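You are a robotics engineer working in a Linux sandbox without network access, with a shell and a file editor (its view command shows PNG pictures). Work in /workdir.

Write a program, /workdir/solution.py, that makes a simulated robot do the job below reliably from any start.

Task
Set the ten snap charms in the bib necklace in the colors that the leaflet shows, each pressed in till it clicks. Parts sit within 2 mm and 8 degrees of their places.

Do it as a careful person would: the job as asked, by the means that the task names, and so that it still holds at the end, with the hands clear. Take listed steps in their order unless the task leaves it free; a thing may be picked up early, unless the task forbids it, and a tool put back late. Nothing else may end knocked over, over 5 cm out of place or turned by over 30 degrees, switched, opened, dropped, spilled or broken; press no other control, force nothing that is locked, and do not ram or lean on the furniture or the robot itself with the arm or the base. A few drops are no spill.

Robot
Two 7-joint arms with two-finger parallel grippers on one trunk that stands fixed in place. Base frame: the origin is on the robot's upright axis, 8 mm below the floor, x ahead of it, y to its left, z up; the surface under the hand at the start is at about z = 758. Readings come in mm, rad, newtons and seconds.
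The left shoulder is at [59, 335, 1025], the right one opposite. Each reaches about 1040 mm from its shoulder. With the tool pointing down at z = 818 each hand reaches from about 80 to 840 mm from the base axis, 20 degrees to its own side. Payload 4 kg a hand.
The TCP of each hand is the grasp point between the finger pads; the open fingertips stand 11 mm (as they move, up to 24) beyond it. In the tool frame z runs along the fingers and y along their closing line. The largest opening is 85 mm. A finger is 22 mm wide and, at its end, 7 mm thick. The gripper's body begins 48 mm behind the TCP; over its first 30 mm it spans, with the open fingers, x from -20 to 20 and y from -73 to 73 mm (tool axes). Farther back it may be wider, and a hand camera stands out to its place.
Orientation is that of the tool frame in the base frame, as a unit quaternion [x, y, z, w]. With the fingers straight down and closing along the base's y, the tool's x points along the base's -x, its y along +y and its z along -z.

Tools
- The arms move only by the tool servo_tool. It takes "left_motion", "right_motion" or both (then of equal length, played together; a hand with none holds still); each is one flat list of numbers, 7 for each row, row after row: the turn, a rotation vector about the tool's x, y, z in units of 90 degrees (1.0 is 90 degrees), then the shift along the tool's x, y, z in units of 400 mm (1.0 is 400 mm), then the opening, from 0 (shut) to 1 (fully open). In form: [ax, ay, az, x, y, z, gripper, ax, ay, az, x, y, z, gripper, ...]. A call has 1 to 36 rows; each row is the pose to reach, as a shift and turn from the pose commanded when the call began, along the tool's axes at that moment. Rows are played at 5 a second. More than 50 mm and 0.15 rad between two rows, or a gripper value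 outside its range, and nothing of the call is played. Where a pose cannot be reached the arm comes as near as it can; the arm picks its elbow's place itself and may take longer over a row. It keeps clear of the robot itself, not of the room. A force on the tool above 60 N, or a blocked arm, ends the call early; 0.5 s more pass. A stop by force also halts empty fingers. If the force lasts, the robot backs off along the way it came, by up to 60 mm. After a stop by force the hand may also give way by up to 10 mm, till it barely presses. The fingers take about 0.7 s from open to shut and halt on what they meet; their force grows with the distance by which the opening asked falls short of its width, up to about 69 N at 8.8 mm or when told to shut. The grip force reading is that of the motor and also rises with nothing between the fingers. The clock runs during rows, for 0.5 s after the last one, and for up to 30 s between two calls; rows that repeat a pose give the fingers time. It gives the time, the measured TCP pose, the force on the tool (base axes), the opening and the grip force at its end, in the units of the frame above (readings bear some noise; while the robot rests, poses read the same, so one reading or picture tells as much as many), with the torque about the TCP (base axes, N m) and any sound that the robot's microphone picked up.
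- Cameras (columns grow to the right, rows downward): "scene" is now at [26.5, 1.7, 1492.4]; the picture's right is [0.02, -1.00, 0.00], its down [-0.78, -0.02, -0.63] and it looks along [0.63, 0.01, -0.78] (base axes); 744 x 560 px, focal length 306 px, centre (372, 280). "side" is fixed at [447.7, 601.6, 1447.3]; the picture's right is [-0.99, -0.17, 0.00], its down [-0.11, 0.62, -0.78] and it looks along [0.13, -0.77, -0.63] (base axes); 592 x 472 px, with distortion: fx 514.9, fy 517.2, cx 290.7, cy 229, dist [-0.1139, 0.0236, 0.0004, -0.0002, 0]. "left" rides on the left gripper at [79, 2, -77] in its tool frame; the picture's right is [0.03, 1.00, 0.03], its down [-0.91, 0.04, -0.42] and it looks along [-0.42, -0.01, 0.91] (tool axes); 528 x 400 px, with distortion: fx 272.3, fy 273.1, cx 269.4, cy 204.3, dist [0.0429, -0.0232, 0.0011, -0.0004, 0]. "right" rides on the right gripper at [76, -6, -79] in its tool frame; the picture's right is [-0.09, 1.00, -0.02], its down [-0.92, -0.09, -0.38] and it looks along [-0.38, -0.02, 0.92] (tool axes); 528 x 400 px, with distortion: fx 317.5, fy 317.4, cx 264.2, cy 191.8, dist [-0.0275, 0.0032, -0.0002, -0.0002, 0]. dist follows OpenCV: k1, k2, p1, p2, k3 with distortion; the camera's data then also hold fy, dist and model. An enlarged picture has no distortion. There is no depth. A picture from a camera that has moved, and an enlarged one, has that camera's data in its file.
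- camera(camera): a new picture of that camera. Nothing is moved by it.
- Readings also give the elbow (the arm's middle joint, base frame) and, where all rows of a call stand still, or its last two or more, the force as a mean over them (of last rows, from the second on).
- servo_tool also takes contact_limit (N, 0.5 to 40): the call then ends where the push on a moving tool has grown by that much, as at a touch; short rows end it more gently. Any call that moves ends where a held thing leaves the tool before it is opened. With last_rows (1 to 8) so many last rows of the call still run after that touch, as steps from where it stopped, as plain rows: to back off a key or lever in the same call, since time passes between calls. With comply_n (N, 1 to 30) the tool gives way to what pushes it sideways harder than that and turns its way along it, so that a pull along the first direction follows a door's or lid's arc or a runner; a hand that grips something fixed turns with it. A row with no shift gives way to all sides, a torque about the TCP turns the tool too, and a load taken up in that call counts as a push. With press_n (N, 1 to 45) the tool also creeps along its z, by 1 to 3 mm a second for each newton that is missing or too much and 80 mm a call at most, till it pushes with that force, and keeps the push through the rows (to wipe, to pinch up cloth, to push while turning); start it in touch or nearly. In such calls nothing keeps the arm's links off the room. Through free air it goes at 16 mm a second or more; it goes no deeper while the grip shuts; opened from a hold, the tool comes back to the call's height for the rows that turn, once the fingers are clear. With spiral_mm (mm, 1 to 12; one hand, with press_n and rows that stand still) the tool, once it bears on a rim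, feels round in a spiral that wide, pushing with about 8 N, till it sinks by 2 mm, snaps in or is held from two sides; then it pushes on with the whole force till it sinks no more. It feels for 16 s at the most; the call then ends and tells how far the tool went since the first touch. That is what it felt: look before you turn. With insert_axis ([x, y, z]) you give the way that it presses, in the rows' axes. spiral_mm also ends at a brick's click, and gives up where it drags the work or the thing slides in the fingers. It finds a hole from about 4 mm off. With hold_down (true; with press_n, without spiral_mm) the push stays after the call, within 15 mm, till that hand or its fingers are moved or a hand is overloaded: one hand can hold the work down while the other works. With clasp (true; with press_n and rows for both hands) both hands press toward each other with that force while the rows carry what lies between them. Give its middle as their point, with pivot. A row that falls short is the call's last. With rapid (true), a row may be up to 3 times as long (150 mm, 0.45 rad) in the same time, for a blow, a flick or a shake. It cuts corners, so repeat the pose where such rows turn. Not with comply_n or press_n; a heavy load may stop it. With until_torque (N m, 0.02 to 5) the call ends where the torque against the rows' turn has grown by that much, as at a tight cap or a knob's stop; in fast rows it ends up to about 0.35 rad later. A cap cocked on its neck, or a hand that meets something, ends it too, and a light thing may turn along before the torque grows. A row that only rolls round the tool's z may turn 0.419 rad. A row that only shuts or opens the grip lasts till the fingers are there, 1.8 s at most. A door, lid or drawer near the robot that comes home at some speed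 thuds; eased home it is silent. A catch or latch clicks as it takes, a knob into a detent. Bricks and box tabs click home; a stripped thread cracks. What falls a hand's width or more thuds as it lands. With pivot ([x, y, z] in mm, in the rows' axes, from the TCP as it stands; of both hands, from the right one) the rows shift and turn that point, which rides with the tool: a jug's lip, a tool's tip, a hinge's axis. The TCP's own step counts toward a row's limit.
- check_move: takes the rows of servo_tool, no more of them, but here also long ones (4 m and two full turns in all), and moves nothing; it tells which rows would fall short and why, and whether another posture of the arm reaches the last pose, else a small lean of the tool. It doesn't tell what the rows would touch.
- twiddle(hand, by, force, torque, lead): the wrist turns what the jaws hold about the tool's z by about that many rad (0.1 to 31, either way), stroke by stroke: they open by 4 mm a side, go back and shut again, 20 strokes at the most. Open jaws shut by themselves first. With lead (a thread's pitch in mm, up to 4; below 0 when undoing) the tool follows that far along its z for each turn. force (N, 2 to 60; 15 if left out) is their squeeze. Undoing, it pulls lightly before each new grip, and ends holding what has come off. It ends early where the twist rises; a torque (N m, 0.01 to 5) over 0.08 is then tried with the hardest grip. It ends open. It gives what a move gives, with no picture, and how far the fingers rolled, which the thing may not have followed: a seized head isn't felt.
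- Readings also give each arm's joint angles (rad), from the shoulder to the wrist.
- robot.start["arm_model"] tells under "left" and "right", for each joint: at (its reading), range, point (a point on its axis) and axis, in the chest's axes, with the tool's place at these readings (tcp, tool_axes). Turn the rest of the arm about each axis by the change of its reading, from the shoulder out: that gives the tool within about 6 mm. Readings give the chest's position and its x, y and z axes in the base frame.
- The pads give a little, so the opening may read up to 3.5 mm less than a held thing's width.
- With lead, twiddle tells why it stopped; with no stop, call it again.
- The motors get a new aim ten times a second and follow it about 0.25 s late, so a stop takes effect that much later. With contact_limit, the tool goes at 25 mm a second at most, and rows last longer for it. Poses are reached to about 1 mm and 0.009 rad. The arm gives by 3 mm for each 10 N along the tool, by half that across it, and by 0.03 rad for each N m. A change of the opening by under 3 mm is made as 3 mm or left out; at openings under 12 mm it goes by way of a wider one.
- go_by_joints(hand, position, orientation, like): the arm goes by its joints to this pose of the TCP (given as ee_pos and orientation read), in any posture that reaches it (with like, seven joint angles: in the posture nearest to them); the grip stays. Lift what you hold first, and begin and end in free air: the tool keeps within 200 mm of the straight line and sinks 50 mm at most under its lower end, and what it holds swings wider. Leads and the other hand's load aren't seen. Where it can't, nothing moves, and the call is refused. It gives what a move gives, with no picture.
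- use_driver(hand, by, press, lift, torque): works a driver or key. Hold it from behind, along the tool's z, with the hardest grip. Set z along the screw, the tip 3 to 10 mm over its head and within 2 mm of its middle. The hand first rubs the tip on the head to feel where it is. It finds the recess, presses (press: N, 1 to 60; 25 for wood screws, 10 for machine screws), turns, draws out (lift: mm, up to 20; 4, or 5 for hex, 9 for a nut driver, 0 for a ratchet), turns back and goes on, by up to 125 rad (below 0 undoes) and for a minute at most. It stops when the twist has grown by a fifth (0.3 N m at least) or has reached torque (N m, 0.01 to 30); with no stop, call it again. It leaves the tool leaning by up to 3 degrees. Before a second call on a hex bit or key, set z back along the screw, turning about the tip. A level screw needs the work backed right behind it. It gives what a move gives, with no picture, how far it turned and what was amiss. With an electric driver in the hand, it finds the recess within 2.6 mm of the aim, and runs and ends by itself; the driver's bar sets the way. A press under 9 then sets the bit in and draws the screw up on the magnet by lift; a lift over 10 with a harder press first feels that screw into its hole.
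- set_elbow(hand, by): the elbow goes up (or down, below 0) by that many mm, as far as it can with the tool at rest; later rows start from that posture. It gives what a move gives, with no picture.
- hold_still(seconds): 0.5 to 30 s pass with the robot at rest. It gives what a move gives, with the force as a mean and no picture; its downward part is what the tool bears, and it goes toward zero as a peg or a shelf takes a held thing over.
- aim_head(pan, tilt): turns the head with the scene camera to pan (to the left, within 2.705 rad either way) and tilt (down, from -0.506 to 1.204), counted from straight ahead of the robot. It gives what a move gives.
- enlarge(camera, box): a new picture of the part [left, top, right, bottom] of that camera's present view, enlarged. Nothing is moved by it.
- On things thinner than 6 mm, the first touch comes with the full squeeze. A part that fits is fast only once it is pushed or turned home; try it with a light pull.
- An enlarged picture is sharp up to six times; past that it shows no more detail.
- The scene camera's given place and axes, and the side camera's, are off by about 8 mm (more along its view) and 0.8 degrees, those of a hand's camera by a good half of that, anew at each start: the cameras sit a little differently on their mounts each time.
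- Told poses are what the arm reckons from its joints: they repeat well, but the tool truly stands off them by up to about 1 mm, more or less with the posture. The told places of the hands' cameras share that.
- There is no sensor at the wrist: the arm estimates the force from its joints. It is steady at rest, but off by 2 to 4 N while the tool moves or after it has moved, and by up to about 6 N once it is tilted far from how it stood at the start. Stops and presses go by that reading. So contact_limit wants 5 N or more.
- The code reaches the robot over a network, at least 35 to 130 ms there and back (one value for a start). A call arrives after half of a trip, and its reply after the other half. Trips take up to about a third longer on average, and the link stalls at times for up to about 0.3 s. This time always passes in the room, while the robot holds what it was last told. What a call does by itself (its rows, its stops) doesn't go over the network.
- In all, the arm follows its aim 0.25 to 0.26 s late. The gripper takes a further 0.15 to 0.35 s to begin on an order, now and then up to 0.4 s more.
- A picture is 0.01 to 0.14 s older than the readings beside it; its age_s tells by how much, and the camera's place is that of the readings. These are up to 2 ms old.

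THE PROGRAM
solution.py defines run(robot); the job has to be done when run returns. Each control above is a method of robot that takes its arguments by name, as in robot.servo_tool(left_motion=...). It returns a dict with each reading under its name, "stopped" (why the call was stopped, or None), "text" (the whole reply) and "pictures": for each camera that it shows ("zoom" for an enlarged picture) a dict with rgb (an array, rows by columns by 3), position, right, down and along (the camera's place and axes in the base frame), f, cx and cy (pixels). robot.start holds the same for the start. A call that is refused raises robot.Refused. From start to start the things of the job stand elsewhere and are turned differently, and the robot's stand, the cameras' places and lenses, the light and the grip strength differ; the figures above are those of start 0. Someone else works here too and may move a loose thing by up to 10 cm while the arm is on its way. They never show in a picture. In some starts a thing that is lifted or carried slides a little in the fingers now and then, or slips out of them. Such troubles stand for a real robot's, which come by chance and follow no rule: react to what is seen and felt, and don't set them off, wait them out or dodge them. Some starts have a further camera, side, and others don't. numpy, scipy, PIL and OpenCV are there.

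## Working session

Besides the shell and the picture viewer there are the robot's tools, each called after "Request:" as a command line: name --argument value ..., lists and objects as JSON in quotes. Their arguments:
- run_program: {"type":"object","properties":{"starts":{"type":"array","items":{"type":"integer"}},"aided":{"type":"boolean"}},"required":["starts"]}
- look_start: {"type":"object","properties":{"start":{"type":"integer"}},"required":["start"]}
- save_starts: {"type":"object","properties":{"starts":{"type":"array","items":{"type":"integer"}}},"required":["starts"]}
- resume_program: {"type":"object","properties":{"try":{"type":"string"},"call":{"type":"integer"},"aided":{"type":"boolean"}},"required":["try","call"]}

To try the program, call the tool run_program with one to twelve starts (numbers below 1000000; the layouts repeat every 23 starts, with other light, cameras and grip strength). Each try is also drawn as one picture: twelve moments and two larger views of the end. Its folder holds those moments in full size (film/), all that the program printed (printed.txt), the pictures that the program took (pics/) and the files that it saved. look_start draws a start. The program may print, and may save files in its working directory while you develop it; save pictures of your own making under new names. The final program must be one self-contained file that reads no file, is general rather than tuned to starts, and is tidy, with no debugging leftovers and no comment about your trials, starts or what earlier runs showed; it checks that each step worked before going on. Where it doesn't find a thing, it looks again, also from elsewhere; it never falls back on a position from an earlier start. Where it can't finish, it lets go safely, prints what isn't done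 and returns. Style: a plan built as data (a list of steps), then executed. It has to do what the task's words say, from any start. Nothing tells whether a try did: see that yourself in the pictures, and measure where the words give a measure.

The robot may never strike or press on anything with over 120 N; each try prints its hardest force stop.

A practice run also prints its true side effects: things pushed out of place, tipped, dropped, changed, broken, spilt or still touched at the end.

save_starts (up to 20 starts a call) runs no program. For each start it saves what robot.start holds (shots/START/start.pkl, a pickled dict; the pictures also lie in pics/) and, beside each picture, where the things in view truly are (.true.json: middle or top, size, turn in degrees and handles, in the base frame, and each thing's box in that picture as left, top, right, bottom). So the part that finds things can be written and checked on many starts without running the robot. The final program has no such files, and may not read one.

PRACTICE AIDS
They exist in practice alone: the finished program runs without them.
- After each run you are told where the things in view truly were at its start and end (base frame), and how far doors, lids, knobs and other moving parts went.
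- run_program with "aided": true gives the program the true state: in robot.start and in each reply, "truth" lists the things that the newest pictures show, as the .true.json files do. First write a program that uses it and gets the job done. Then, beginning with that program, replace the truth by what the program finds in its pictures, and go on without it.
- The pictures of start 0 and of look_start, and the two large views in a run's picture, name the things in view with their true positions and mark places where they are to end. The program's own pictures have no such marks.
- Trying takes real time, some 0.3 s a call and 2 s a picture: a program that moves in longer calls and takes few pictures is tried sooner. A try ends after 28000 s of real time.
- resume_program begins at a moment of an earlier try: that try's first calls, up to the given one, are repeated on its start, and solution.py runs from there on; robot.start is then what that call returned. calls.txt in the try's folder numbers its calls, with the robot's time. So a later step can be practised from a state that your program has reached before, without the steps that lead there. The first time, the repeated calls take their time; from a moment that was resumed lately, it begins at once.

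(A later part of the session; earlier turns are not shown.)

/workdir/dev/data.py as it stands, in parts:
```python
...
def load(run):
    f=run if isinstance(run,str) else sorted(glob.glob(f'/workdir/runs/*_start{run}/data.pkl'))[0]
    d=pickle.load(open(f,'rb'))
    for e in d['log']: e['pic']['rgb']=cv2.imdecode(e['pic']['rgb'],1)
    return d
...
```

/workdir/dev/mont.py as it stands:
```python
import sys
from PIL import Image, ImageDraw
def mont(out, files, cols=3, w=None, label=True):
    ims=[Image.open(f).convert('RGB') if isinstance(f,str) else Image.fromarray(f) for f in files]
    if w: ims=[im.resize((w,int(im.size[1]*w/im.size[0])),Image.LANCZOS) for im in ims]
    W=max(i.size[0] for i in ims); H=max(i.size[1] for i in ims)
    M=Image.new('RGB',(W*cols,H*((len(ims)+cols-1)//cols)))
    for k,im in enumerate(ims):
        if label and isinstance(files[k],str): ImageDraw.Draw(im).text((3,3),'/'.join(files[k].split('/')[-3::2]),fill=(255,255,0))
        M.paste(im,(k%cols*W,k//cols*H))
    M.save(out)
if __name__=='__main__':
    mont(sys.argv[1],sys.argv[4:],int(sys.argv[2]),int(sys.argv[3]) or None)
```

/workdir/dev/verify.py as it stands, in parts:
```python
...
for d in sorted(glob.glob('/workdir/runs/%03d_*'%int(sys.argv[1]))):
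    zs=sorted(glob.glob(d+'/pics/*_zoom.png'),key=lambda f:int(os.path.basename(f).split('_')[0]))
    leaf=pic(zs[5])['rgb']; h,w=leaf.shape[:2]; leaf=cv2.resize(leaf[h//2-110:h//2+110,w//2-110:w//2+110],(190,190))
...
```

```bash
cd /workdir && P=runs/036_start1021/pics; ls $P/*.png | sed 's/.*\///; s/_zoom.png//' | awk '$1>=360' | tr '\n' ' '; python - <<'E'
import json,glob
for f in sorted(glob.glob('runs/036_start1021/pics/*_zoom.json')):
    n=int(f.split('/')[-1][:3])
    if n>=360:
        d=json.load(open(f)); print(n,[round(x) for x in d['position']], round(d['f']), end=' | ')
E
```

```text
370 371 372 377 381 384 392 395 409 410 411 412 413 414 415 416 417 423 426 428 434 435 436 437 438 439 440 441 442 443 445 446 448 451 453 458 459 460 466 469 472 479 480 481 482 483 484 485 486 487 489 492 494 499 500 501 502 503 504 505 506 507 509 512 514 520 521 522 523 524 525 526 527 528 530 533 535 540 541 542 543 544 545 546 547 548 549 550 551 552 553 554 555 556 557 562 564 568 570 575 589 591 595 597 606 610 622 623 624 630 633 635 642 645 655 656 657 658 370 [16, -3, 1481] 564 | 371 [16, -3, 1481] 1716 | 372 [16, -3, 1481] 1394 | 377 [561, 243, 963] 1601 | 381 [648, -3, 957] 1552 | 384 [708, 183, 917] 1034 | 392 [575, -148, 949] 405 | 395 [618, -166, 915] 1205 | 409 [16, -3, 1481] 564 | 410 [16, -3, 1481] 1716 | 411 [16, -3, 1481] 1394 | 412 [16, -3, 1481] 1521 | 413 [16, -3, 1481] 1503 | 414 [16, -3, 1481] 1538 | 415 [16, -3, 1481] 1761 | 416 [16, -3, 1481] 1738 | 417 [16, -3, 1481] 1783 | 423 [677, 130, 919] 1601 | 426 [688, -101, 936] 1539 | 428 [619, -35, 890] 1618 | 434 [16, -3, 1481] 564 | 435 [16, -3, 1481] 1716 | 436 [16, -3, 1481] 1394 | 437 [16, -3, 1481] 1521 | 438 [16, -3, 1481] 1503 | 439 [16, -3, 1481] 1538 | 440 [16, -3, 1481] 1761 | 441 [16, -3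, 1481] 1738 | 442 [16, -3, 1481] 1783 | 443 [16, -3, 1481] 564 | 445 [16, -3, 1481] 1716 | 446 [16, -3, 1481] 1394 | 448 [689, -169, 944] 1562 | 451 [698, 51, 939] 1527 | 453 [627, 44, 861] 1527 | 458 [16, -3, 1481] 564 | 459 [16, -3, 1481] 1716 | 460 [16, -3, 1481] 1394 | 466 [752, 42, 982] 1601 | 469 [616, -84, 889] 1618 | 472 [729, 141, 889] 1618 | 479 [16, -3, 1481] 564 | 480 [16, -3, 1481] 1716 | 481 [16, -3, 1481] 1394 | 482 [16, -3, 1481] 1521 | 483 [16, -3, 1481] 1503 | 484 [16, -3, 1481] 1538 | 485 [16, -3, 1481] 1761 | 486 [16, -3, 1481] 1738 | 487 [16, -3, 1481] 1783 | 489 [679, -116, 916] 1556 | 492 [688, 118, 936] 1527 | 494 [618, 52, 888] 1587 | 499 [16, -3, 1481] 564 | 500 [16, -3, 1481] 1716 | 501 [16, -3, 1481] 1394 | 502 [16, -3, 1481] 1521 | 503 [16, -3, 1481] 1503 | 504 [16, -3, 1481] 1538 | 505 [16, -3, 1481] 1761 | 506 [16, -3, 1481] 1738 | 507 [16, -3, 1481] 1783 | 509 [690, -169, 943] 1562 | 512 [700, 53, 938] 1528 | 514 [629, 42, 860] 1527 | 520 [16, -3, 1481] 564 | 521 [16, -3, 1481] 1716 | 522 [16, -3, 1481] 1394 | 523 [16, -3, 1481] 1521 | 524 [16, -3, 1481] 1503 | 525 [16, -3, 1481] 1538 | 526 [16, -3, 1481] 1761 | 527 [16, -3, 1481] 1738 | 528 [16, -3, 1481] 1783 | 530 [690, -170, 940] 1556 | 533 [660, 53, 900] 1527 | 535 [625, -7, 890] 1587 | 540 [16, -3, 1481] 564 | 541 [16, -3, 1481] 1716 | 542 [16, -3, 1481] 1394 | 543 [16, -3, 1481] 1521 | 544 [16, -3, 1481] 1503 | 545 [16, -3, 1481] 1538 | 546 [16, -3, 1481] 1761 | 547 [16, -3, 1481] 1738 | 548 [16, -3, 1481] 1783 | 549 [16, -3, 1481] 564 | 550 [16, -3, 1481] 1716 | 551 [16, -3, 1481] 1394 | 552 [16, -3, 1481] 1521 | 553 [16, -3, 1481] 1503 | 554 [16, -3, 1481] 1538 | 555 [16, -3, 1481] 1761 | 556 [16, -3, 1481] 1738 | 557 [16, -3, 1481] 1783 | 562 [665, 223, 1002] 294 | 564 [605, 267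, 917] 1603 | 568 [660, 26, 926] 1539 | 570 [579, 90, 889] 1618 | 575 [708, 200, 914] 1121 | 589 [610, 100, 982] 1618 | 591 [444, 78, 899] 1539 | 595 [475, 300, 964] 1601 | 597 [555, 293, 890] 1023 | 606 [553, -162, 953] 413 | 610 [579, -200, 918] 1192 | 622 [16, -3, 1481] 564 | 623 [16, -3, 1481] 1716 | 624 [16, -3, 1481] 1394 | 630 [720, 200, 972] 1539 | 633 [492, -56, 939] 1539 | 635 [668, 33, 930] 1042 | 642 [541, -150, 949] 397 | 645 [568, -186, 914] 1192 | 655 [16, -3, 1481] 564 | 656 [16, -3, 1481] 1716 | 657 [16, -3, 1481] 1394 | 658 [16, -3, 1481] 2158 | 
```

```bash
cd /workdir && P=runs/036_start1021/pics; python dev/mont.py view/a.png 5 300 $(for n in 423 448 466 489 509 530 562 564 568 570 575 589 591 595 597; do echo $P/${n}_zoom.png; done); python dev/mont.py view/b.png 2 750 $P/410_zoom.png $P/415_zoom.png $P/416_zoom.png $P/006_zoom.png
```

```text
(no output)
```

View /workdir/view/a.png

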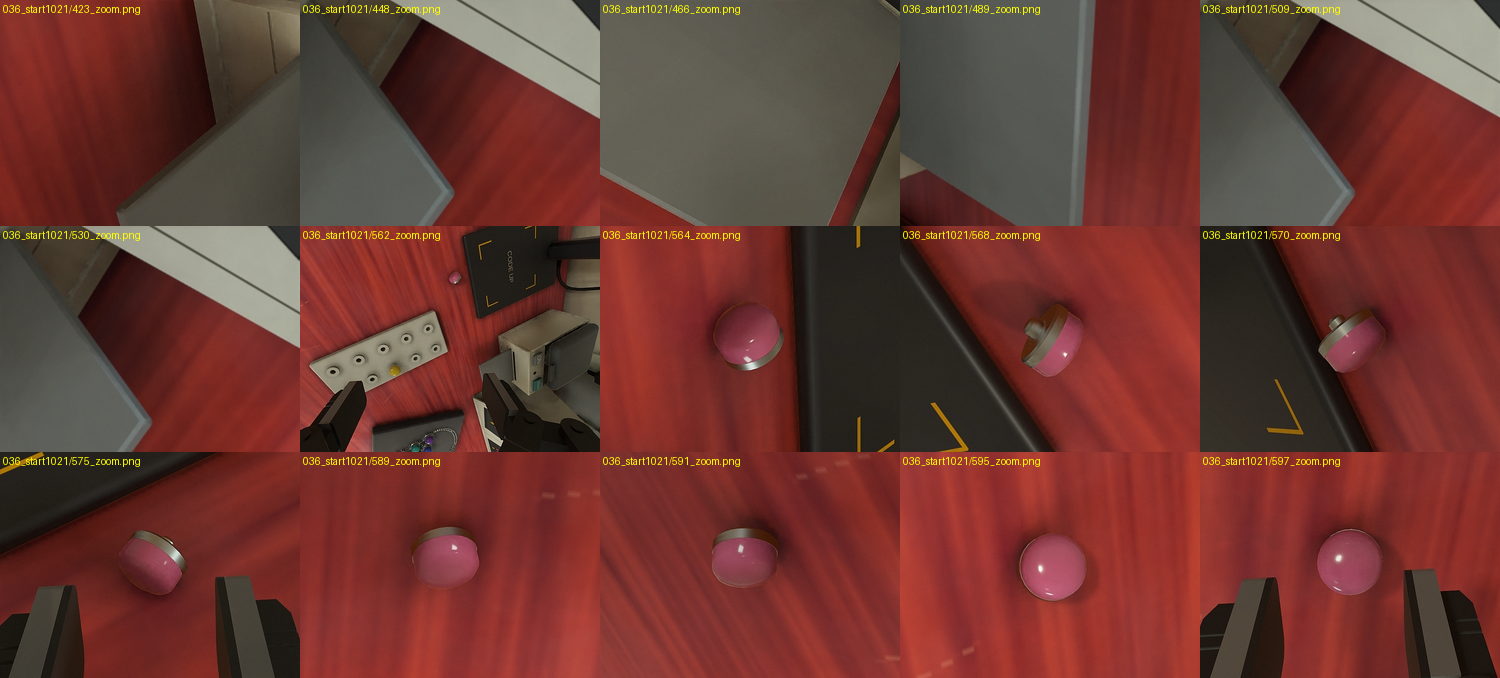

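View /workdir/view/b.png

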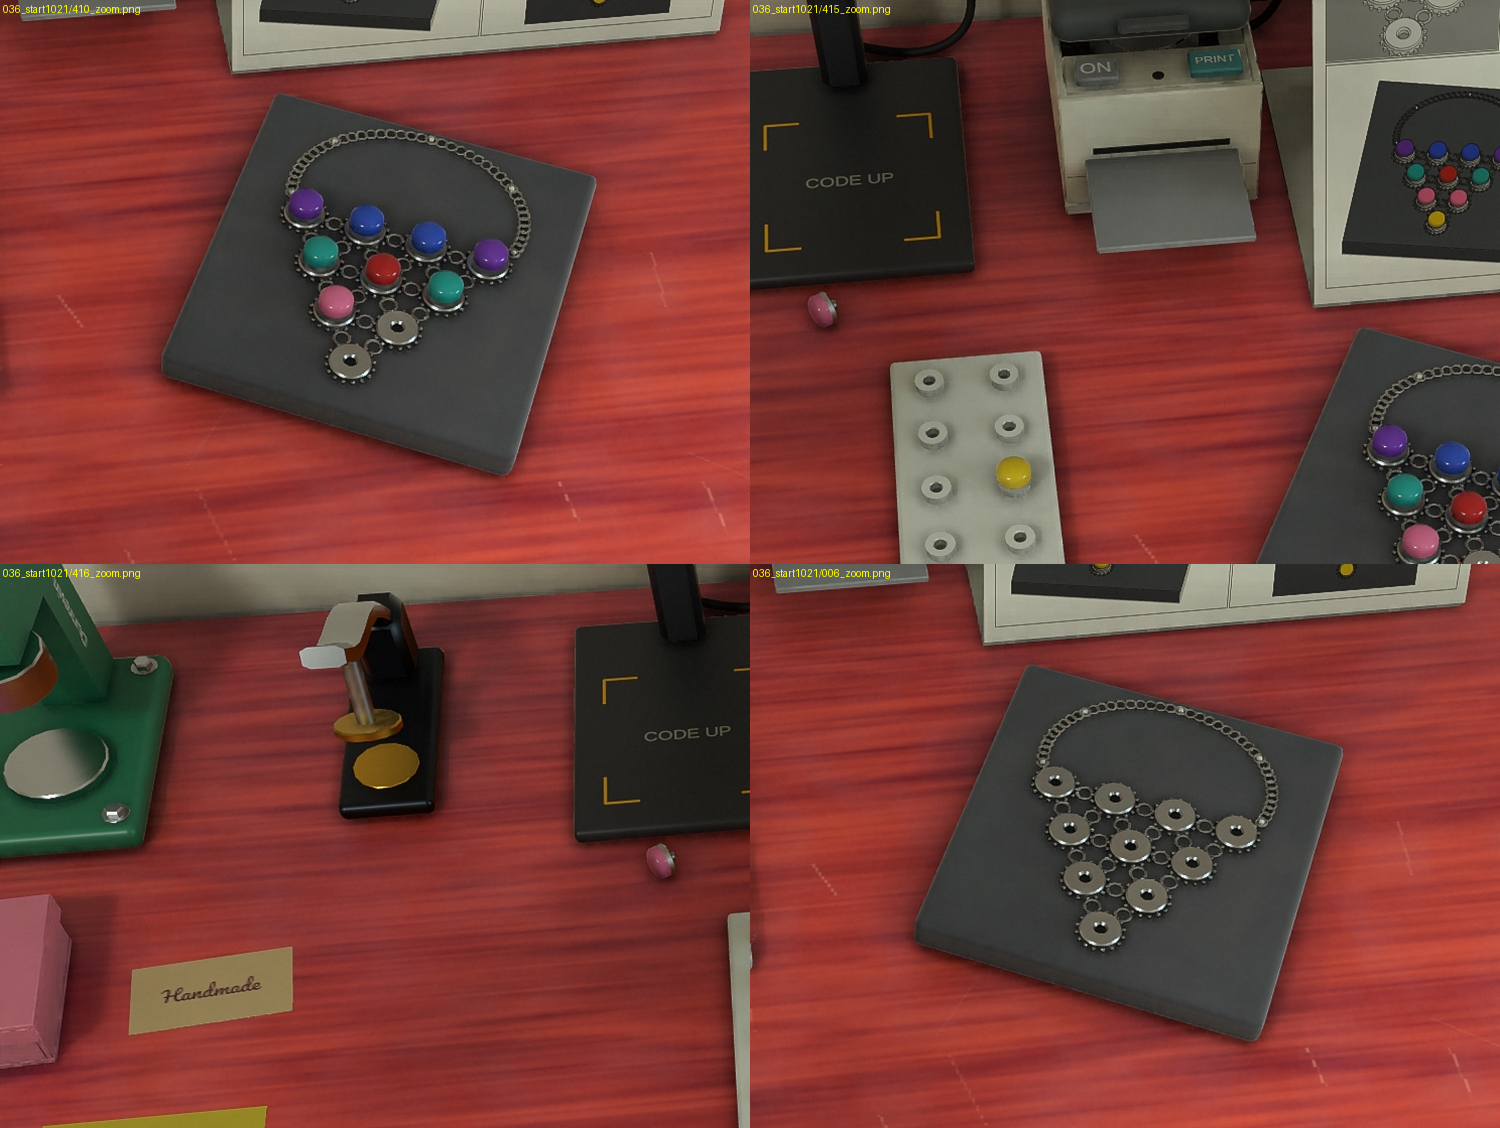

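```bash
cd /workdir && cat dev/t_spot.py dev/data.py dev/mk.sh; cat parts/c_vision.py
```

```text
import os; os.environ['OMP_NUM_THREADS']=os.environ['OPENBLAS_NUM_THREADS']='1'
import sys,time; sys.path.insert(0,'/workdir/dev')
from data import *
from multiprocessing import Pool
cv2.setNumThreads(1)
S=build('abcde')
np.set_printoptions(precision=1,suppress=True,linewidth=200)
def one(c):
    b=S.Board(**c['board']); h=c['holder'] and S.Holder(**c['holder']); P=lambda f:S.Picture(pic(f),c['fix'],c['gains'])
    sc=S.Scene(P(c['wide']),c['wood'],b,h); p=P(c['files'][0]); t0=time.time()
    F=S.spot_charms(p,c['wood'],sc,[]); used=set(); er=[]; msg=''; tr=[]; wrong=0
    for t in c['truth']:
        q=np.array(t['centre'],float)
        if not p.shows(p.pixel(q),15): continue
        k=min(range(len(F)),key=lambda k:S.norm(F[k].centre-q)); e=F[k].centre-1.85*F[k].axis-q; tilt=S.angle_between(F[k].axis,S.UP)
        if S.norm(e)<12: used.add(k); er.append(e); tr.append(F[k].trust)
        wrong+=abs(tilt-t['tilt'])>15
        if S.norm(e)>5.5 or F[k].trust<.8 or abs(tilt-t['tilt'])>50: msg+=f"\n      {F[k].colour} T{t['tilt']} tilt {tilt:.0f} {e} {F[k].trust:.2f}"
    return ' '.join(map(str,(c['name'],len(used),'wrong',wrong,''.join(sorted(F[k].colour[:2] for k in used))=='blblpipipupureteteye',np.median(er or [[0]],0),'%.2f'%np.median(tr or [0]),'false',' '.join('%s%d,%d:%.2f'%(F[k].colour[:2],*F[k].centre[:2],F[k].trust) for k in range(len(F)) if k not in used and F[k].trust>.6),'%.1fs'%(time.time()-t0),msg)))
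if __name__=='__main__':
    for r in Pool(2).map(one,cases('spot',(sys.argv+['*'])[1])): print(r)
import pickle, glob, sys, os, importlib.util, numpy as np, cv2
sys.path.insert(0,'/workdir/dev')
from mont import mont
def build(parts):
    src=''.join(open(f).read() for f in sorted(glob.glob('/workdir/parts/*.py')) if os.path.basename(f)[0] in parts)
    open('/workdir/dev/_built.py','w').write(src)
    import _built
    return _built
def load(run):
    f=run if isinstance(run,str) else sorted(glob.glob(f'/workdir/runs/*_start{run}/data.pkl'))[0]
    d=pickle.load(open(f,'rb'))
    for e in d['log']: e['pic']['rgb']=cv2.imdecode(e['pic']['rgb'],1)
    return d
def starts(): return sorted({int(f.split('start')[1].split('/')[0]) for f in glob.glob('/workdir/runs/*/data.pkl')})
def u8(x): return np.clip(x,0,255).astype(np.uint8)
def label(im,t,col=(255,255,0),y=14,s=.5):
    im=np.ascontiguousarray(u8(im)); cv2.putText(im,str(t),(2,y),0,s,(0,0,0),3); cv2.putText(im,str(t),(2,y),0,s,col,1); return im
import json
def pic(f):
    d=json.load(open(f[:-4]+'.json')); d['rgb']=cv2.imread(f)[...,::-1].copy(); return d
def cases(kind='fit',pat='*'):
    out=[]
    for f in sorted(glob.glob(f'/workdir/cases/{pat}.pkl')+glob.glob(f'/workdir/runs/{pat}/cases.pkl')):
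        name=os.path.basename(f)[:-4] if '/cases/' in f else f.split('/')[-2]
        if '/runs/' in f: zs=sorted(glob.glob(os.path.dirname(f)+'/pics/*_zoom.png'),key=lambda f:int(os.path.basename(f).split('_')[0]))
        for c in pickle.load(open(f,'rb')):
            if c['kind']==kind:
                if 'files' not in c: c['files']=[zs[i] for i in c['idx']]; c['wide']=c['files'][-1]
                c['name']=name.replace('_start','/').lstrip('0')+':%d'%c['n']; out.append(c)
    return out
#!/bin/bash
cd /workdir
if [ "$1" = clean ]; then cat parts/*.py > solution.py; else cat parts/*.py dev/trace.py > solution.py; fi
python -m py_compile solution.py && wc -l solution.py; python -m pyflakes solution.py 2>/dev/null | head; cat parts/*.py | awk 'length>120{print "LONG", NR, length}'


# ---------------------------------------------------------------- colours

COLOURS = {'yellow': (0.19, 0.24), 'teal': (-0.26, 0.035), 'blue': (-0.21, -0.21), 'purple': (0.0, -0.23),
           'pink': (0.14, -0.065), 'red': (0.40, -0.02)}
# A charm's side is lit by the desk and takes on its hue: there, pink can hardly be told from red.
FAMILIES = {('yellow',): [COLOURS['yellow'], (0.09, 0.14)],
            ('teal',): [COLOURS['teal'], (-0.16, 0.05)],
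            ('blue',): [COLOURS['blue'], (-0.13, -0.17)],
            ('purple',): [COLOURS['purple'], (0.11, -0.21)],
            ('pink', 'red'): [(0.08, -0.05), COLOURS['pink'], (0.27, -0.05), COLOURS['red']],
            ('wood',): [(0.3, 0.17), (0.42, 0.13), (0.18, 0.09)],
            ('grey',): [(0.005, 0.01)]}
FELT = np.array([0.985, 0.995, 1.02])


def blur(layer, sigma):
    return cv2.GaussianBlur(np.asarray(layer, np.float32), (0, 0), sigma)


def ramp(value, start, end):
    return np.clip((np.float32(value) - start) / (end - start), 0, 1)


def morph(mask, operation, width):
    kernel = cv2.getStructuringElement(cv2.MORPH_ELLIPSE, (int(width) | 1,) * 2)
    return cv2.morphologyEx(mask.astype(np.uint8), operation, kernel)


def shades(rgb):
    """Two measures of tint that don't depend on brightness, and the logarithm of the brightness."""
    red, green, blue = np.moveaxis(np.asarray(rgb, np.float32) + 2, -1, 0)
    total = red + green + blue
    return np.stack([(red - (green + blue) / 2) / total, 0.866 * (green - blue) / total, np.log(total)], -1)


def tint_misfit(shade, tints):
    """Squared distance from the nearest of the tints; paler or deeper counts for less than another hue."""
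    misfits = []
    for x, y in tints:
        depth = math.hypot(x, y)
        deeper = (shade[..., 0] * x + shade[..., 1] * y) / depth - depth
        aside = (shade[..., 1] * x - shade[..., 0] * y) / depth
        misfits.append((deeper / (0.025 + 0.17 * depth)) ** 2 + (aside / (0.025 + 0.04 * depth)) ** 2)
    return np.min(misfits, axis=0)


def family_of(colour):
    return next((family for family in FAMILIES if colour in family), ())


def family_shares(shade):
    misfits = np.array([tint_misfit(shade, tints) for tints in FAMILIES.values()])
    odds = np.exp((misfits.min(0) - misfits) / 2)
    return {family: share for family, share in zip(FAMILIES, odds / odds.sum(0)) if family[0] in COLOURS}


def name_colour(shade, among=COLOURS):
    return min(among, key=lambda colour: tint_misfit(shade, [COLOURS[colour]]))


def unlike_desk(shade, wood, reach, keep_out=None):
    """By how many of its own spreads each pixel differs from the desk within about `reach` pixels."""
    small = np.ascontiguousarray(shade[2::4, 2::4])
    likely = norm(small[..., :2] - wood) < 0.4 * norm(wood)
    bare = likely = likely if keep_out is None else likely & ~keep_out[2::4, 2::4]
    if bare.mean() < 0.1:
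        return norm(shade[..., :2] - wood) / 0.02
    for _ in range(4):
        usual = ((blur(small * bare[..., None], reach / 4) + 0.02 * small[bare].mean(0))
                 / (blur(bare, reach / 4)[..., None] + 0.02))
        spread = np.cov((small - usual)[bare].T) + np.diag([0.006, 0.006, 0.15]) ** 2
        whiten = np.linalg.cholesky(np.linalg.inv(spread)).astype(np.float32)
        bare = likely & (norm((small - usual) @ whiten) < 2.5)
    return norm((shade - cv2.resize(usual, shade.shape[1::-1])) @ whiten)


def grid(centre, half, step):
    """Points on the level of `centre`: columns run along x, rows along y."""
    x, y = np.meshgrid(*(np.arange(-(h // step), h // step + 1) * step for h in np.broadcast_to(half, 2)))
    return centre + np.stack([x, y, 0 * x], -1)


def typical(picture, points, chosen):
    values, seen = picture.sample(points, blur(picture.rgb, 1.5))
    return np.median(values[seen & chosen], axis=0)


def white_balance(picture, board):
    """Gains that give the board's felt its own, nearly neutral grey."""
    points = grid(board.centre, 130, 3)
    from_sockets = norm(points[..., None, :] - board.sockets).min(-1)
    felt = typical(picture, points, (board.beside(points) < -12) & (from_sockets > 22)) / FELT
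    return felt.mean() / felt


def desk_tint(pictures, centre, half):
    samples = [picture.sample(grid(centre, half, 5)) for picture in pictures]
    tints = shades(np.concatenate([values[seen] for values, seen in samples]))[:, :2]
    return np.median(tints[norm(tints) >= min(0.12, norm(tints).max())], axis=0)


# ---------------------------------------------------------------- fitting outlines

class Evidence:
    """A layer that is +1 on a thing and -1 beside it; sums it inside many outlines at once."""

    def __init__(self, layer):
        self.sums = (np.cumsum(layer, axis=1) - layer / 2).astype(np.float32)

    def inside(self, outlines):
        ahead = np.roll(outlines, -1, axis=1)
        middle, rise = (outlines + ahead) / 2, (ahead - outlines)[..., 1]
        sense = np.sign(np.sum(middle[..., 0] * rise, 1))
        return sense * np.sum(rise * read_at(self.sums, middle, cv2.BORDER_REPLICATE), 1)


def climb(score, starts, steps, rounds):
    """Hill-climbs from each start; gives the ends and their scores, best first."""
    now = np.array(starts, float)
    moves = np.vstack([np.zeros(len(steps)), np.diag(steps), -np.diag(steps)])
    size, every = np.ones(len(now)), np.arange(len(now))
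    for _ in range(rounds):
        tries = now[:, None] + size[:, None, None] * moves
        values = score(tries.reshape(-1, len(steps))).reshape(len(now), -1)
        gains = np.maximum(values - values[:, :1], 0)
        blend = now + size[:, None] * (gains / np.maximum(gains.max(1, keepdims=True), 1e-12)) @ moves
        tries, values = np.concatenate([tries, blend[:, None]], 1), np.column_stack([values, score(blend)])
        best = values.argmax(1)
        now, size = tries[every, best], np.where(best == 0, size / 2, size)
    order = np.argsort(-values.max(1))
    return now[order], values.max(1)[order]


# ---------------------------------------------------------------- the board and the holder

def find_board(picture, centre, half, scale, yaws):
    """The grey rectangle with the necklace's figure on it, to about a centimetre; None if there is none."""
    points = grid(centre, half, 3)
    rgb, seen = picture.sample(points, blur(picture.rgb, 0.7))
    grey = np.clip(rgb.mean(-1), 0, 255)
    felt = (seen & (norm(shades(rgb)[..., :2]) < 0.14) & (grey < 0.75 * np.percentile(grey, 99))
            & (grey < 1.25 * morph(grey, cv2.MORPH_OPEN, 9))).astype(np.float32)
    patch = grid(np.zeros(3), 180, 3) / scale
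    edge = box_distance(patch[..., :2] - BOARD_MIDDLE, BOARD_HALF)
    chain = np.where(patch[..., 1] > 35, np.abs(norm((patch[..., :2] - [0, 53]) / [63, 53]) - 1) * 58, 99)
    metal = np.minimum(norm(patch[..., None, :] - LATTICE).min(-1) - 12, chain - 4)
    parts = ((edge < -4) & (metal > 5), 1.0), (metal < 0, -0.5), ((edge > 8) & (edge < 25), -0.5)
    figure = sum(weight * part / part.sum() for part, weight in parts).astype(np.float32)
    best, found = 0.35, None
    for yaw in yaws:
        spin = cv2.getRotationMatrix2D((len(figure) // 2,) * 2, -yaw, 1)
        match = cv2.filter2D(felt, -1, cv2.warpAffine(figure, spin, figure.shape), borderType=cv2.BORDER_CONSTANT)
        _, value, _, (column, row) = cv2.minMaxLoc(match)
        if value > best:
            best, found = value, Board(points[row, column], float(yaw), scale)
    return found


def spot_sockets(picture, board, half=110):
    """Middles of the empty sockets in view (bright discs with a dark hole), on the board's level."""
    step = 0.4
    points = grid(board.holes.mean(0), half, step)
    grey, seen = picture.sample(points, np.log(blur(picture.rgb.mean(-1), 0.6) + 25))
    matt = cv2.morphologyEx(grey, cv2.MORPH_OPEN, cv2.getStructuringElement(cv2.MORPH_ELLIPSE, (7, 7)))
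    radius = norm(grid(np.zeros(3), 12.8 * board.scale, step)) / board.scale
    disc = np.interp(radius, [2.2, 3.4, 10.0, 11.4], [-1.0, 1.0, 1.0, 0.4]).astype(np.float32)
    match = np.nan_to_num(cv2.matchTemplate(matt, disc, cv2.TM_CCOEFF_NORMED, mask=np.float32(radius < 12.8)),
                          posinf=0, neginf=0)
    match = np.pad(match, len(disc) // 2) * morph(seen, cv2.MORPH_ERODE, len(disc) - 4)
    peaks = (match > 0.68) & (match == cv2.dilate(match, np.ones(disc.shape, np.uint8)))
    found = []
    for row, column in np.argwhere(peaks):
        lines = match[row, column - 1:column + 2], match[row - 1:row + 2, column]
        shift = [(after - before) / (2 * (2 * top - before - after) + 1e-9) for before, top, after in lines]
        if min(line.min() for line in lines) > 0:
            found.append(points[row, column] + step * np.append(shift, 0))
    return np.reshape(found, (-1, 3))


def name_sockets(spots, board, empty, within):
    """{socket number: spot} for the shift of the board, up to `within`, that explains most spots."""
    gaps = spots[:, None] - board.holes[empty]
    named = {}
    for shift in sorted(gaps[norm(gaps) < within], key=norm):
        pairs = {empty[k]: spots[i] for i, k in np.argwhere(norm(gaps - shift) < 12)}
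        if len(pairs) > len(named):
            named = pairs
    return named


def settle_board(board, named):
    """The board, shifted and turned onto the named sockets."""
    def moved(x):
        return Board(board.centre + [x[0], x[1], 0], board.yaw + x[2], board.scale)

    def misses(x):
        return np.append((moved(x).holes[list(named)] - list(named.values())).ravel(), 0.05 * x[2])

    return moved(least_squares(misses, np.zeros(3), loss='soft_l1', f_scale=0.4).x)


def calibrate(sightings, board, doubt, board_known):
    """From (picture, points or socket numbers, pixels): the camera's error on its mount, and the board.

    `doubt` is the likely size of that error. Each picture's place may also be off by a little of its own.
    """
    def placed(x):
        return board if board_known else Board(board.centre + x[6:9], board.yaw + x[9], board.scale + x[10] / 100)

    def misses(x):
        holes, rows = placed(x).holes, []
        for (picture, numbers, pixels), own in zip(sightings, x[11:].reshape(-1, 3)):
            picture.correct(x[:6] * doubt)
            points = holes[numbers] + 0.4 * own
            rows.append((picture.on_level(pixels, points[0, 2]) - points)[:, :2].ravel() / 0.15)
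        return np.concatenate(rows + [x[:6], x[6:11] / 100, x[11:]])

    fit = least_squares(misses, np.zeros(11 + 3 * len(sightings)))
    fit = least_squares(misses, fit.x, loss='soft_l1', f_scale=2)
    return fit.x[:6] * doubt, placed(fit.x), float(np.sqrt(np.mean(fit.fun ** 2)))


def find_holder(picture, centre, half, board):
    """The white plate beside the board that the charms came on; None if there is none."""
    shade = shades(blur(picture.rgb, 0.7))
    felt = shades(typical(picture, grid(board.centre, 130, 5), board.beside(grid(board.centre, 130, 5)) < 0))
    white = ramp(norm(shade[..., :2]), 0.16, 0.06) * (shade[..., 2] > felt[2])
    points = grid(np.append(centre[:2], board.desk + PLATE_HEIGHT), half, 1)
    top, seen = picture.sample(points, white)
    plate = np.minimum(top, picture.sample(points - PLATE_HEIGHT * UP, white)[0]) * seen * (board.beside(points) > 0)
    evidence = Evidence(2 * plate - 0.8)
    corners = np.array([[1, 1], [-1, 1], [-1, -1], [1, -1], [1, 1]])
    rim = np.concatenate([np.linspace(a, b, 40, endpoint=False) for a, b in zip(corners, corners[1:])])

    def score(x):
        flat = (rim[:, 0] * x[:, 3:4] + 1j * rim[:, 1] * x[:, 4:5]) * np.exp(1j * np.radians(x[:, 2:3]))
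        return evidence.inside(x[:, None, :2] + np.stack([flat.real, flat.imag], -1))

    solid = morph(morph(plate > 0.5, cv2.MORPH_CLOSE, 9), cv2.MORPH_OPEN, 9)
    found = []
    for outline in cv2.findContours(solid, cv2.RETR_EXTERNAL, cv2.CHAIN_APPROX_SIMPLE)[0]:
        middle, sides, yaw = cv2.minAreaRect(outline)
        if 150 < max(sides) < 270 and 60 < min(sides) < 140:
            start = [*middle, yaw + 90 * (sides[1] > sides[0]), max(sides) / 2, min(sides) / 2]
            (x,), (value,) = climb(score, [start], [2, 2, 2, 2, 2], 40)
            if value > 2 * x[3] * x[4] and 1.7 < x[3] / x[4] < 3.1:
                found.append(Holder(points[0, 0] + [x[0], x[1], 0], x[2], x[3:]))
    return min(found, key=lambda holder: norm(holder.centre - board.centre), default=None)
```

```bash
cd /workdir && sed -n 1,140p parts/e_plans.py; cat parts/b_things.py
```

```text
# ---------------------------------------------------------------- room for the hand

def block(xs, ys, zs):
    return np.array(list(itertools.product(xs, ys, zs)), float)


PAD_HALF = 11.0
HAND_BODY = np.vstack([block((-20, 20), (-70, -35, 0, 35, 70), (-48, -78)), block([-55], (-38, 0, 38), (-85, -120)),
                       block((60, 85), (-18, 18), [-82]), block([96], (-18, 18), [-104]),
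                       block((-45, 80), (-45, 45), (-150, -190)), block((-45, 45), (-45, 45), (-250, -340))])


def fingertip(opening):
    """How far the fingertips, which swing on links, stand beyond the TCP."""
    return math.sqrt(57.15 ** 2 - (opening / 2 - 5.3) ** 2) - 32.85


def fingers(opening):
    y, z = opening / 2, fingertip(opening)
    one = np.vstack([block(np.linspace(-PAD_HALF, PAD_HALF, 5), (y, y + 7), z - np.array([0, 6, 13, 24])),
                     block((-7.5, 0, 7.5), [y + 13.5], z - np.array([6, 13, 22, 32])),
                     block((-15, 15), (y + 10, y + 29), [z - 42])])
    return np.vstack([one, one * [1, -1, 1]])


def posed(points, places, turns):
    return places[:, None] + points @ turns.transpose(0, 2, 1)


class Scene:
    """What lies on the desk. Of the things that aren't part of the job, only the outline in `picture` is known."""

    STEP = 2.0

    def __init__(self, picture, wood, board, holder):
        self.board, self.holder, self.charms = board, holder, []
        self.eye, self.desk = picture.place, board.desk
        self.middle = np.mean([thing.centre for thing in self.bases], axis=0)
        across = np.cross(holder.centre - board.centre, UP) if holder else self.middle * [1, 1, 0]
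        self.backward = unit(across * np.sign(across @ self.middle))
        self.points = grid(np.array([800.0, 0.0, self.desk]), (500, 800), self.STEP)
        rgb, self.seen = picture.sample(self.points, blur(picture.rgb, 0.7))
        tint, light = shades(rgb)[..., :2], shades(rgb)[..., 2]
        foreign = (tint @ wood < 0.55 * wood @ wood) | (angle_between(tint, wood) > 22)
        foreign |= np.abs(light - blur(light * ~foreign, 40) / (blur(~foreign, 40) + 1e-6) + 0.2) > 0.65
        foreign &= (self.points - self.middle) @ self.backward > -200
        for thing in self.bases:
            for level in np.linspace(self.desk, thing.centre[2], 3):
                foreign &= thing.beside(self.in_line(self.points, level)) > 4
        _, holes, stats, _ = cv2.connectedComponentsWithStats(1 - morph(foreign, cv2.MORPH_CLOSE, 5), connectivity=4)
        foreign = (holes == 0) | (stats[holes, cv2.CC_STAT_AREA] < 400)
        large = morph(morph(foreign, cv2.MORPH_OPEN, 15), cv2.MORPH_DILATE, 5) & foreign
        self.gaps = self.STEP * (cv2.distanceTransform(1 - large, cv2.DIST_L2, 5)
                                 - cv2.distanceTransform(large, cv2.DIST_L2, 5))

    @property
    def bases(self):
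        return [thing for thing in (self.board, self.holder) if thing]

    def in_line(self, points, level):
        """Where the head's lines of sight through the points meet a level."""
        return self.eye + (points - self.eye) * (self.eye[2] - level) / np.maximum(self.eye[2] - points[..., 2:], 50)

    def beside_clutter(self, points):
        cells = np.moveaxis((points - self.points[0, 0])[..., 1::-1], -1, 0) / self.STEP
        return map_coordinates(self.gaps, cells, order=1, mode='nearest')

    def clearances(self, points):
        """For each thing and each set of points, the least distance between them."""
        height = points[..., 2] - self.desk
        distances = [height, prism_distance(self.beside_clutter(points) - 2.5, height - 17)]
        distances += [thing.distance(points) for thing in self.bases]
        for charm in self.charms:
            tipped, offset = norm(charm.axis[:2]), points - charm.centre
            distances.append(prism_distance(norm(offset[..., :2]) - self.board.scale * CHARM_RADIUS - 2 * tipped,
                                            offset[..., 2] - self.board.scale * CHARM_HALF - 1 - 4 * tipped))
        return np.min(distances, axis=-1)

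    def intrusion(self, points):
        """How deep each set of points reaches into what the clutter may fill, if it is tall or overhangs."""
        overhang = np.interp(points[..., 2] - self.desk, [0, 35, 150, 600], [0, 35, 35, 150])
        inside = np.minimum(overhang - self.beside_clutter(points),
                            -0.7 * self.beside_clutter(self.in_line(points, self.desk)))
        return np.maximum(inside.max(-1), 0)

    def crowding(self, points, room):
        """A cost for each set of points that grows fast where it comes within a few times `room` of things."""
        nearness = 3 * np.exp(np.minimum(-self.clearances(points) / room, 5)).sum(0)
        return nearness + self.intrusion(points) / (1 + room)

    def free_spots(self, near):
        """Bare places of the desk, in line with the board and the holder; the handiest first."""
        points = self.points[::15, ::15][self.seen[::15, ::15]]
        points = points[(np.abs((points - self.middle) @ self.backward) < 70) & (norm(points - self.middle) < 400)]
        room = self.clearances(points[:, None])[1:].min(0)
        return points[np.argsort(norm(points - near) + norm(points - self.middle) / 2 + 12 * np.maximum(70 - room, 0))]


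# ---------------------------------------------------------------- choosing poses

@dataclass
class Pose:
    """`slant` tells how far the hand draws back for each mm that it rises from here."""
    place: np.ndarray
    axes: np.ndarray
    opening: float = 85.0
    cost: float = 0.0
    slant: float = 0.0

    def raised(self, rise):
        """The pose moved up and back within the plane of the pads."""
        behind = unit(np.cross(self.axes[:, 1], UP))
        shift = rise * np.cross(behind, self.axes[:, 1]) + self.slant * max(rise - 4, 0) * behind
        return replace(self, place=self.place + shift)


DETOUR = 6.0  # the cost of laying a charm down to take it anew
# Tilts at which a charm is let go, and the work then left: it rights itself, stays on its side or rolls onto its dome.
WORK_LEFT = [0, 45, 56, 66, 90, 96, 103], [0, 1, 2, 10, 10, 11, 25]
GRASPING_LEANS = (-44, -38, -32, -22, -11, 0, 12, 22, 30, 38, 46, 52, 57)
LAYING_LEANS = range(-45, 61, 3)


def lean_of(axis):
    """The tool's lean that sets a held charm upright; `axis` is the charm's, in the tool's axes."""
    return np.degrees(np.arctan2(axis[..., 0], -axis[..., 2]))


def leanings(arm, point, yaws, leans, rolls=(0,)):
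    return np.array([leaning(arm.bearing(point) + yaw, lean, roll) for yaw, lean, roll in block(yaws, leans, rolls)])


def awkwardness(arm, scene, places, turns):
    """A cost for each pose: how far it strains the arm's joints, and how near the hand's body comes to things."""
    failures = sum((norm(places - pose.place) < 200) & (norm(turns - pose.axes).max(-1) < 0.7) for pose in arm.missed)
    return arm.model.strain(places, turns) + scene.crowding(posed(HAND_BODY, places, turns), 8.0) + 4 * failures




# ---------------------------------------------------------------- the things of the job
# Sizes in mm, for a set of scale 1; the real scale is measured on the necklace.

ROWS = (4, 3, 2, 1)
LATTICE = 33.2 * np.array([[k - (count - 1) / 2, (count - 3) * math.sqrt(0.75), 0.0]
                           for count in ROWS for k in range(count)])
BOARD_HALF, BOARD_MIDDLE, BOARD_HEIGHT = np.array([91.8, 99.5]), np.array([0.0, 16.0]), 25.9
PLATE_HEIGHT, RING_HEIGHT, RING_RADIUS = 12.3, 18.0, 8.5

# A charm is a stud under a metal base under a coloured cap. Its centre is halfway up base and cap.
CHARM_RADIUS, CHARM_HALF, BASE_HALF, STUD_LENGTH, STUD_RADIUS = 9.0, 5.75, 1.7, 3.7, 2.7
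CAP_PROFILE = np.array([[8.75, -2.6], [8.65, 2.0], [7.75, 3.45], [5.4, 4.8], [2.7, 5.45], [0.0, 5.7]])
STEADY_TILTS = (0, 31, 90, 180)


def box_distance(local, half):
    beyond = np.abs(local[..., :2]) - half
    return norm(np.maximum(beyond, 0)) + np.minimum(beyond.max(-1), 0)


def prism_distance(beside, above):
    return np.hypot(np.maximum(beside, 0), np.maximum(above, 0)) + np.minimum(np.maximum(beside, above), 0)


@dataclass
class Board:
    """The necklace on its board; `centre` is the top of the middle socket, +y points to the chain."""
    centre: np.ndarray
    yaw: float
    scale: float

    @property
    def sockets(self):
        return self.centre + self.scale * LATTICE @ turn('z', self.yaw).T

    @property
    def holes(self):
        """Where the sockets appear to be in pictures: just under their chamfers."""
        return self.sockets - 1.4 * UP

    @property
    def desk(self):
        return self.centre[2] - BOARD_HEIGHT * self.scale

    def beside(self, points):
        local = ((points - self.centre) @ turn('z', self.yaw))[..., :2]
        return box_distance(local - self.scale * BOARD_MIDDLE, self.scale * BOARD_HALF)

    def distance(self, points):
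        return prism_distance(self.beside(points), points[..., 2] - self.centre[2])


@dataclass
class Holder:
    """The white plate with two rows of five rings; `centre` lies on the plate's top."""
    centre: np.ndarray
    yaw: float
    half: np.ndarray

    def beside(self, points):
        return box_distance((points - self.centre) @ turn('z', self.yaw), self.half)

    def distance(self, points):
        local = (points - self.centre) @ turn('z', self.yaw)
        pitch = 0.4 * self.half[0]
        along = local[..., 0] - pitch * np.clip(np.round(local[..., 0] / pitch), -2, 2)
        ring = np.hypot(along, np.abs(local[..., 1]) - self.half[1] / 2) - RING_RADIUS
        return np.minimum(prism_distance(box_distance(local, self.half), local[..., 2]),
                          prism_distance(ring, local[..., 2] - (RING_HEIGHT - PLATE_HEIGHT)))


@dataclass
class Charm:
    """`axis` points from the stud to the dome; `trust` tells how well pictures support it; `fast` if it is set."""
    colour: str
    centre: np.ndarray
    axis: np.ndarray
    trust: float = 1.0
    fast: bool = False

    def covers(self, place, within):
        return norm((self.centre - place)[:2]) < within


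def rest_height(upright):
    """How high a charm's centre is when it lies on something flat; `upright` is the cosine of its tilt."""
    tipped = np.sqrt(np.maximum(1 - upright ** 2, 0))
    return np.maximum(CHARM_RADIUS * tipped + CHARM_HALF * np.abs(upright),
                      STUD_RADIUS * tipped + (CHARM_HALF + STUD_LENGTH) * upright)


def floor_under(points, board, holder):
    level = np.where(board.beside(points) < 1, board.centre[2] - STUD_LENGTH * board.scale, board.desk)
    return np.where(holder.beside(points) < 1, holder.centre[2] + 1, level) if holder else level
```

```bash
cd /workdir && grep -n "class Camera" -A75 parts/a_core.py | head -120; ls cases | head -50; ls cases | wc -l; sed -n 1,200p dev/trace.py | grep -n "spot" 
```

```text
110:class Camera:
111-    """Takes enlarged pictures of given places. `pose` tells where the camera now is."""
112-
113-    def __init__(self, robot, name, pose):
114-        self.robot, self.name, self.pose = robot, name, pose
115-        self.lens = robot.start['pictures'][name]
116-        self.fix = np.zeros(6)
117-        self.gains = np.ones(3)
118-        self.wood = None
119-
120-    def frame(self):
121-        place, axes = self.pose()
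122-        return Picture(dict(self.lens, position=place, right=axes[:, 0], down=axes[:, 1], along=axes[:, 2]), self.fix)
123-
124-    def shoot(self, points, margin):
125-        """A picture that holds the points and `margin` mm around them, as far as the view allows."""
126-        frame = self.frame()
127-        points = np.atleast_2d(points)
128-        pixels = frame.pixel(points)
129-        pad = margin * frame.f / np.maximum((points - frame.place) @ frame.axes[:, 2:], 1.0)
130-        low, high = (pixels - pad).min(0), (pixels + pad).max(0)
131-        size = np.floor(frame.size * np.clip(((high - low) / frame.size).max(), 1 / 6, 1))
132-        corner = np.clip(np.round((low + high - size) / 2), 0, frame.size - size)
133-        reply = self.robot.enlarge(camera=self.name, box=[int(v) for v in (*corner, *(corner + size))])
134-        return Picture(reply['pictures']['zoom'], self.fix, self.gains)
135-
136-    def adapt(self, pictures, board):
137-        """Learns the camera's colour cast from the board in the first picture, and the desk's tint from all."""
138-        gains = white_balance(pictures[0], board)
139-        self.gains = self.gains * gains
140-        for picture in pictures:
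141-            picture.rgb *= gains
142-        self.wood = desk_tint(pictures, np.append(board.centre[:2], board.desk), (170, 380))
143-
144-
145-class Head(Camera):
146-    def __init__(self, robot):
147-        super().__init__(robot, 'scene', lambda: Picture(self.lens, np.zeros(6)).told)
148-        pan, tilt = robot.start['head pan, tilt']
149-        self.aims = itertools.cycle([(pan + 0.3, tilt - 0.1), (pan - 0.3, tilt - 0.1), (pan, tilt)])
150-
151-    def aim_anew(self):
152-        pan, tilt = next(self.aims)
153-        self.robot.aim_head(pan=pan, tilt=tilt)
154-        self.lens = self.robot.camera(camera='scene')['pictures']['scene']
155-
156-
157-# ---------------------------------------------------------------- arms
158-
159-class Kinematics:
160-    """The arm's model, for many poses at once."""
161-
162-    EASY = np.array([0.0, 0.6, 0.0, 1.4, 0.0, 0.8, 0.0])
163-
164-    def __init__(self, start, side):
165-        model = start['arm_model'][side]
166-        origin, chest = np.array(start['chest position']), np.array(start['chest axes'])
167-        self.at = np.array(model['at'])
168-        self.low, self.high = np.array(model['range']).T
169-        self.points = origin + np.vstack([model['point'], model['tcp']]) @ chest
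170-        self.axes = unit(np.array(model['axis']) @ chest)
171-        self.tool = Rotation.from_matrix((np.array(model['tool_axes']) @ chest).T).as_matrix()
172-
173-    def forward(self, joints):
174-        turned = np.tile(np.eye(3), (len(joints), 1, 1))
175-        points, axes = [np.tile(self.points[0], (len(joints), 1))], []
176-        for k, axis in enumerate(self.axes):
177-            axes.append(turned @ axis)
178-            turned = turned @ Rotation.from_rotvec(np.outer(joints[:, k] - self.at[k], axis)).as_matrix()
179-            points.append(points[-1] + turned @ (self.points[k + 1] - self.points[k]))
180-        return points[-1], turned @ self.tool, np.stack(points[:-1], 1), np.stack(axes, 1)
181-
182-    def solve(self, places, turns, rounds=40):
183-        """Joint angles, well inside their ranges, for these poses; and which poses they do reach."""
184-        joints = np.tile(self.EASY, (len(places), 1))
185-        middle, half = (self.low + self.high) / 2, (self.high - self.low) / 2
016_start1.pkl
016_start10.pkl
016_start11.pkl
016_start12.pkl
016_start13.pkl
016_start2.pkl
016_start3.pkl
016_start4.pkl
016_start5.pkl
016_start6.pkl
016_start8.pkl
016_start9.pkl
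019_start1.pkl
020_start0.pkl
020_start13.pkl
020_start17.pkl
020_start18.pkl
020_start2.pkl
020_start22.pkl
020_start3.pkl
020_start9.pkl
pics
s016_start0.pkl
s016_start1.pkl
s016_start10.pkl
s016_start11.pkl
s016_start12.pkl
s016_start13.pkl
s016_start2.pkl
s016_start3.pkl
s016_start4.pkl
s016_start5.pkl
s016_start6.pkl
s016_start7.pkl
s016_start8.pkl
s016_start9.pkl
s020_start0.pkl
s020_start13.pkl
s020_start17.pkl
s020_start18.pkl
s020_start2.pkl
s020_start22.pkl
s020_start3.pkl
s020_start9.pkl
44
65:    wrap(Job, 'note_charms', lambda r, j, cam, p: case('spot' if cam is j.head else 'handspot', cam, [p, st['wide']], truth=[t for t in p.truth if t['name'] == 'snap charm']))
```

```bash
cd /workdir && dev/mk.sh
```

```text
1744 solution.py
```

Request:
run_program --starts '[1021,1002,1016]' --aided true

```text
start 1021: the program ran to its end; ended at 888 s after 507 calls; force stops 0; side effects: none; picture: runs/037_start1021/film.png
truly, at the start (base frame, mm): necklace board middle [617.0, -178.0, 760.0], turned -112.0 degrees; snap charm middle [602.0, 142.0, 755.0], turned 66.0 degrees; snap charm middle [698.0, 63.0, 767.0], turned -95.0 degrees; snap charm middle [575.0, 76.0, 767.0], turned 126.0 degrees; snap charm middle [692.0, 190.0, 755.0], turned -176.0 degrees; snap charm middle [604.0, 61.0, 768.0], turned -85.0 degrees; snap charm middle [623.0, 99.0, 767.0], turned 169.0 degrees; snap charm middle [558.0, 209.0, 756.0], turned -5.0 degrees; snap charm middle [681.0, 154.0, 755.0], turned 47.0 degrees; snap charm middle [782.0, 175.0, 756.0], turned 32.0 degrees; snap charm middle [643.0, 64.0, 768.0], turned -85.0 degrees; charm holder middle [641.0, 85.0, 756.0], turned -85.0 degrees; order slip middle [573.0, 430.0, 747.0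], turned -85.0 degrees
truly, at the end (base frame, mm): necklace board middle [616.0, -179.0, 760.0], turned -112.0 degrees; snap charm middle [649.0, -137.0, 778.0], turned 13.0 degrees; snap charm middle [636.0, -168.0, 778.0], turned -66.0 degrees; snap charm middle [623.0, -200.0, 778.0], turned 75.0 degrees; snap charm middle [610.0, -232.0, 778.0], turned 111.0 degrees; snap charm middle [615.0, -141.0, 778.0], turned -101.0 degrees; snap charm middle [602.0, -173.0, 778.0], turned 58.0 degrees; snap charm middle [589.0, -205.0, 778.0], turned -177.0 degrees; snap charm middle [581.0, -146.0, 778.0], turned -1.0 degrees; snap charm middle [568.0, -177.0, 778.0], turned -146.0 degrees; snap charm middle [547.0, -150.0, 778.0], turned -105.0 degrees; order slip middle [573.0, 430.0, 747.0], turned -85.0 degrees; flower brooch middle [559.0, 539.0, 751.0], turned -175.0 degrees; bead bracelet middle [571.0, 641.0, 753.0]
truly, parts that move: label printer print button slides from 0 (shut) to 2 (open) mm: -0 at the start, -0 to -0 on the way, -0 at the end; label printer power button slides from 0 (shut) to 2 (open) mm: -0 at the start, -0 to -0 on the way, -0 at the end; label printer lid turns from 0 (shut) to 100 (open) degrees: -0 at the start, -0 to -0 on the way, -0 at the end; seal embosser handle turns from 0 (shut) to 18 (open) degrees: -0 at the start, -0 to -0 on the way, -0 at the end; code scanner power button slides from 0 (shut) to 2 (open) mm: -0 at the start, -0 to -0 on the way, -0 at the end
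Setback in trying to set the charm in socket 6: the charm is no longer where it was
Setback in trying to set the charm in socket 9: no charm is where one was seen
All ten charms have clicked into their sockets.

start 1002: the simulator could not run this start; take another

start 1016: the simulator could not run this start; take another
```

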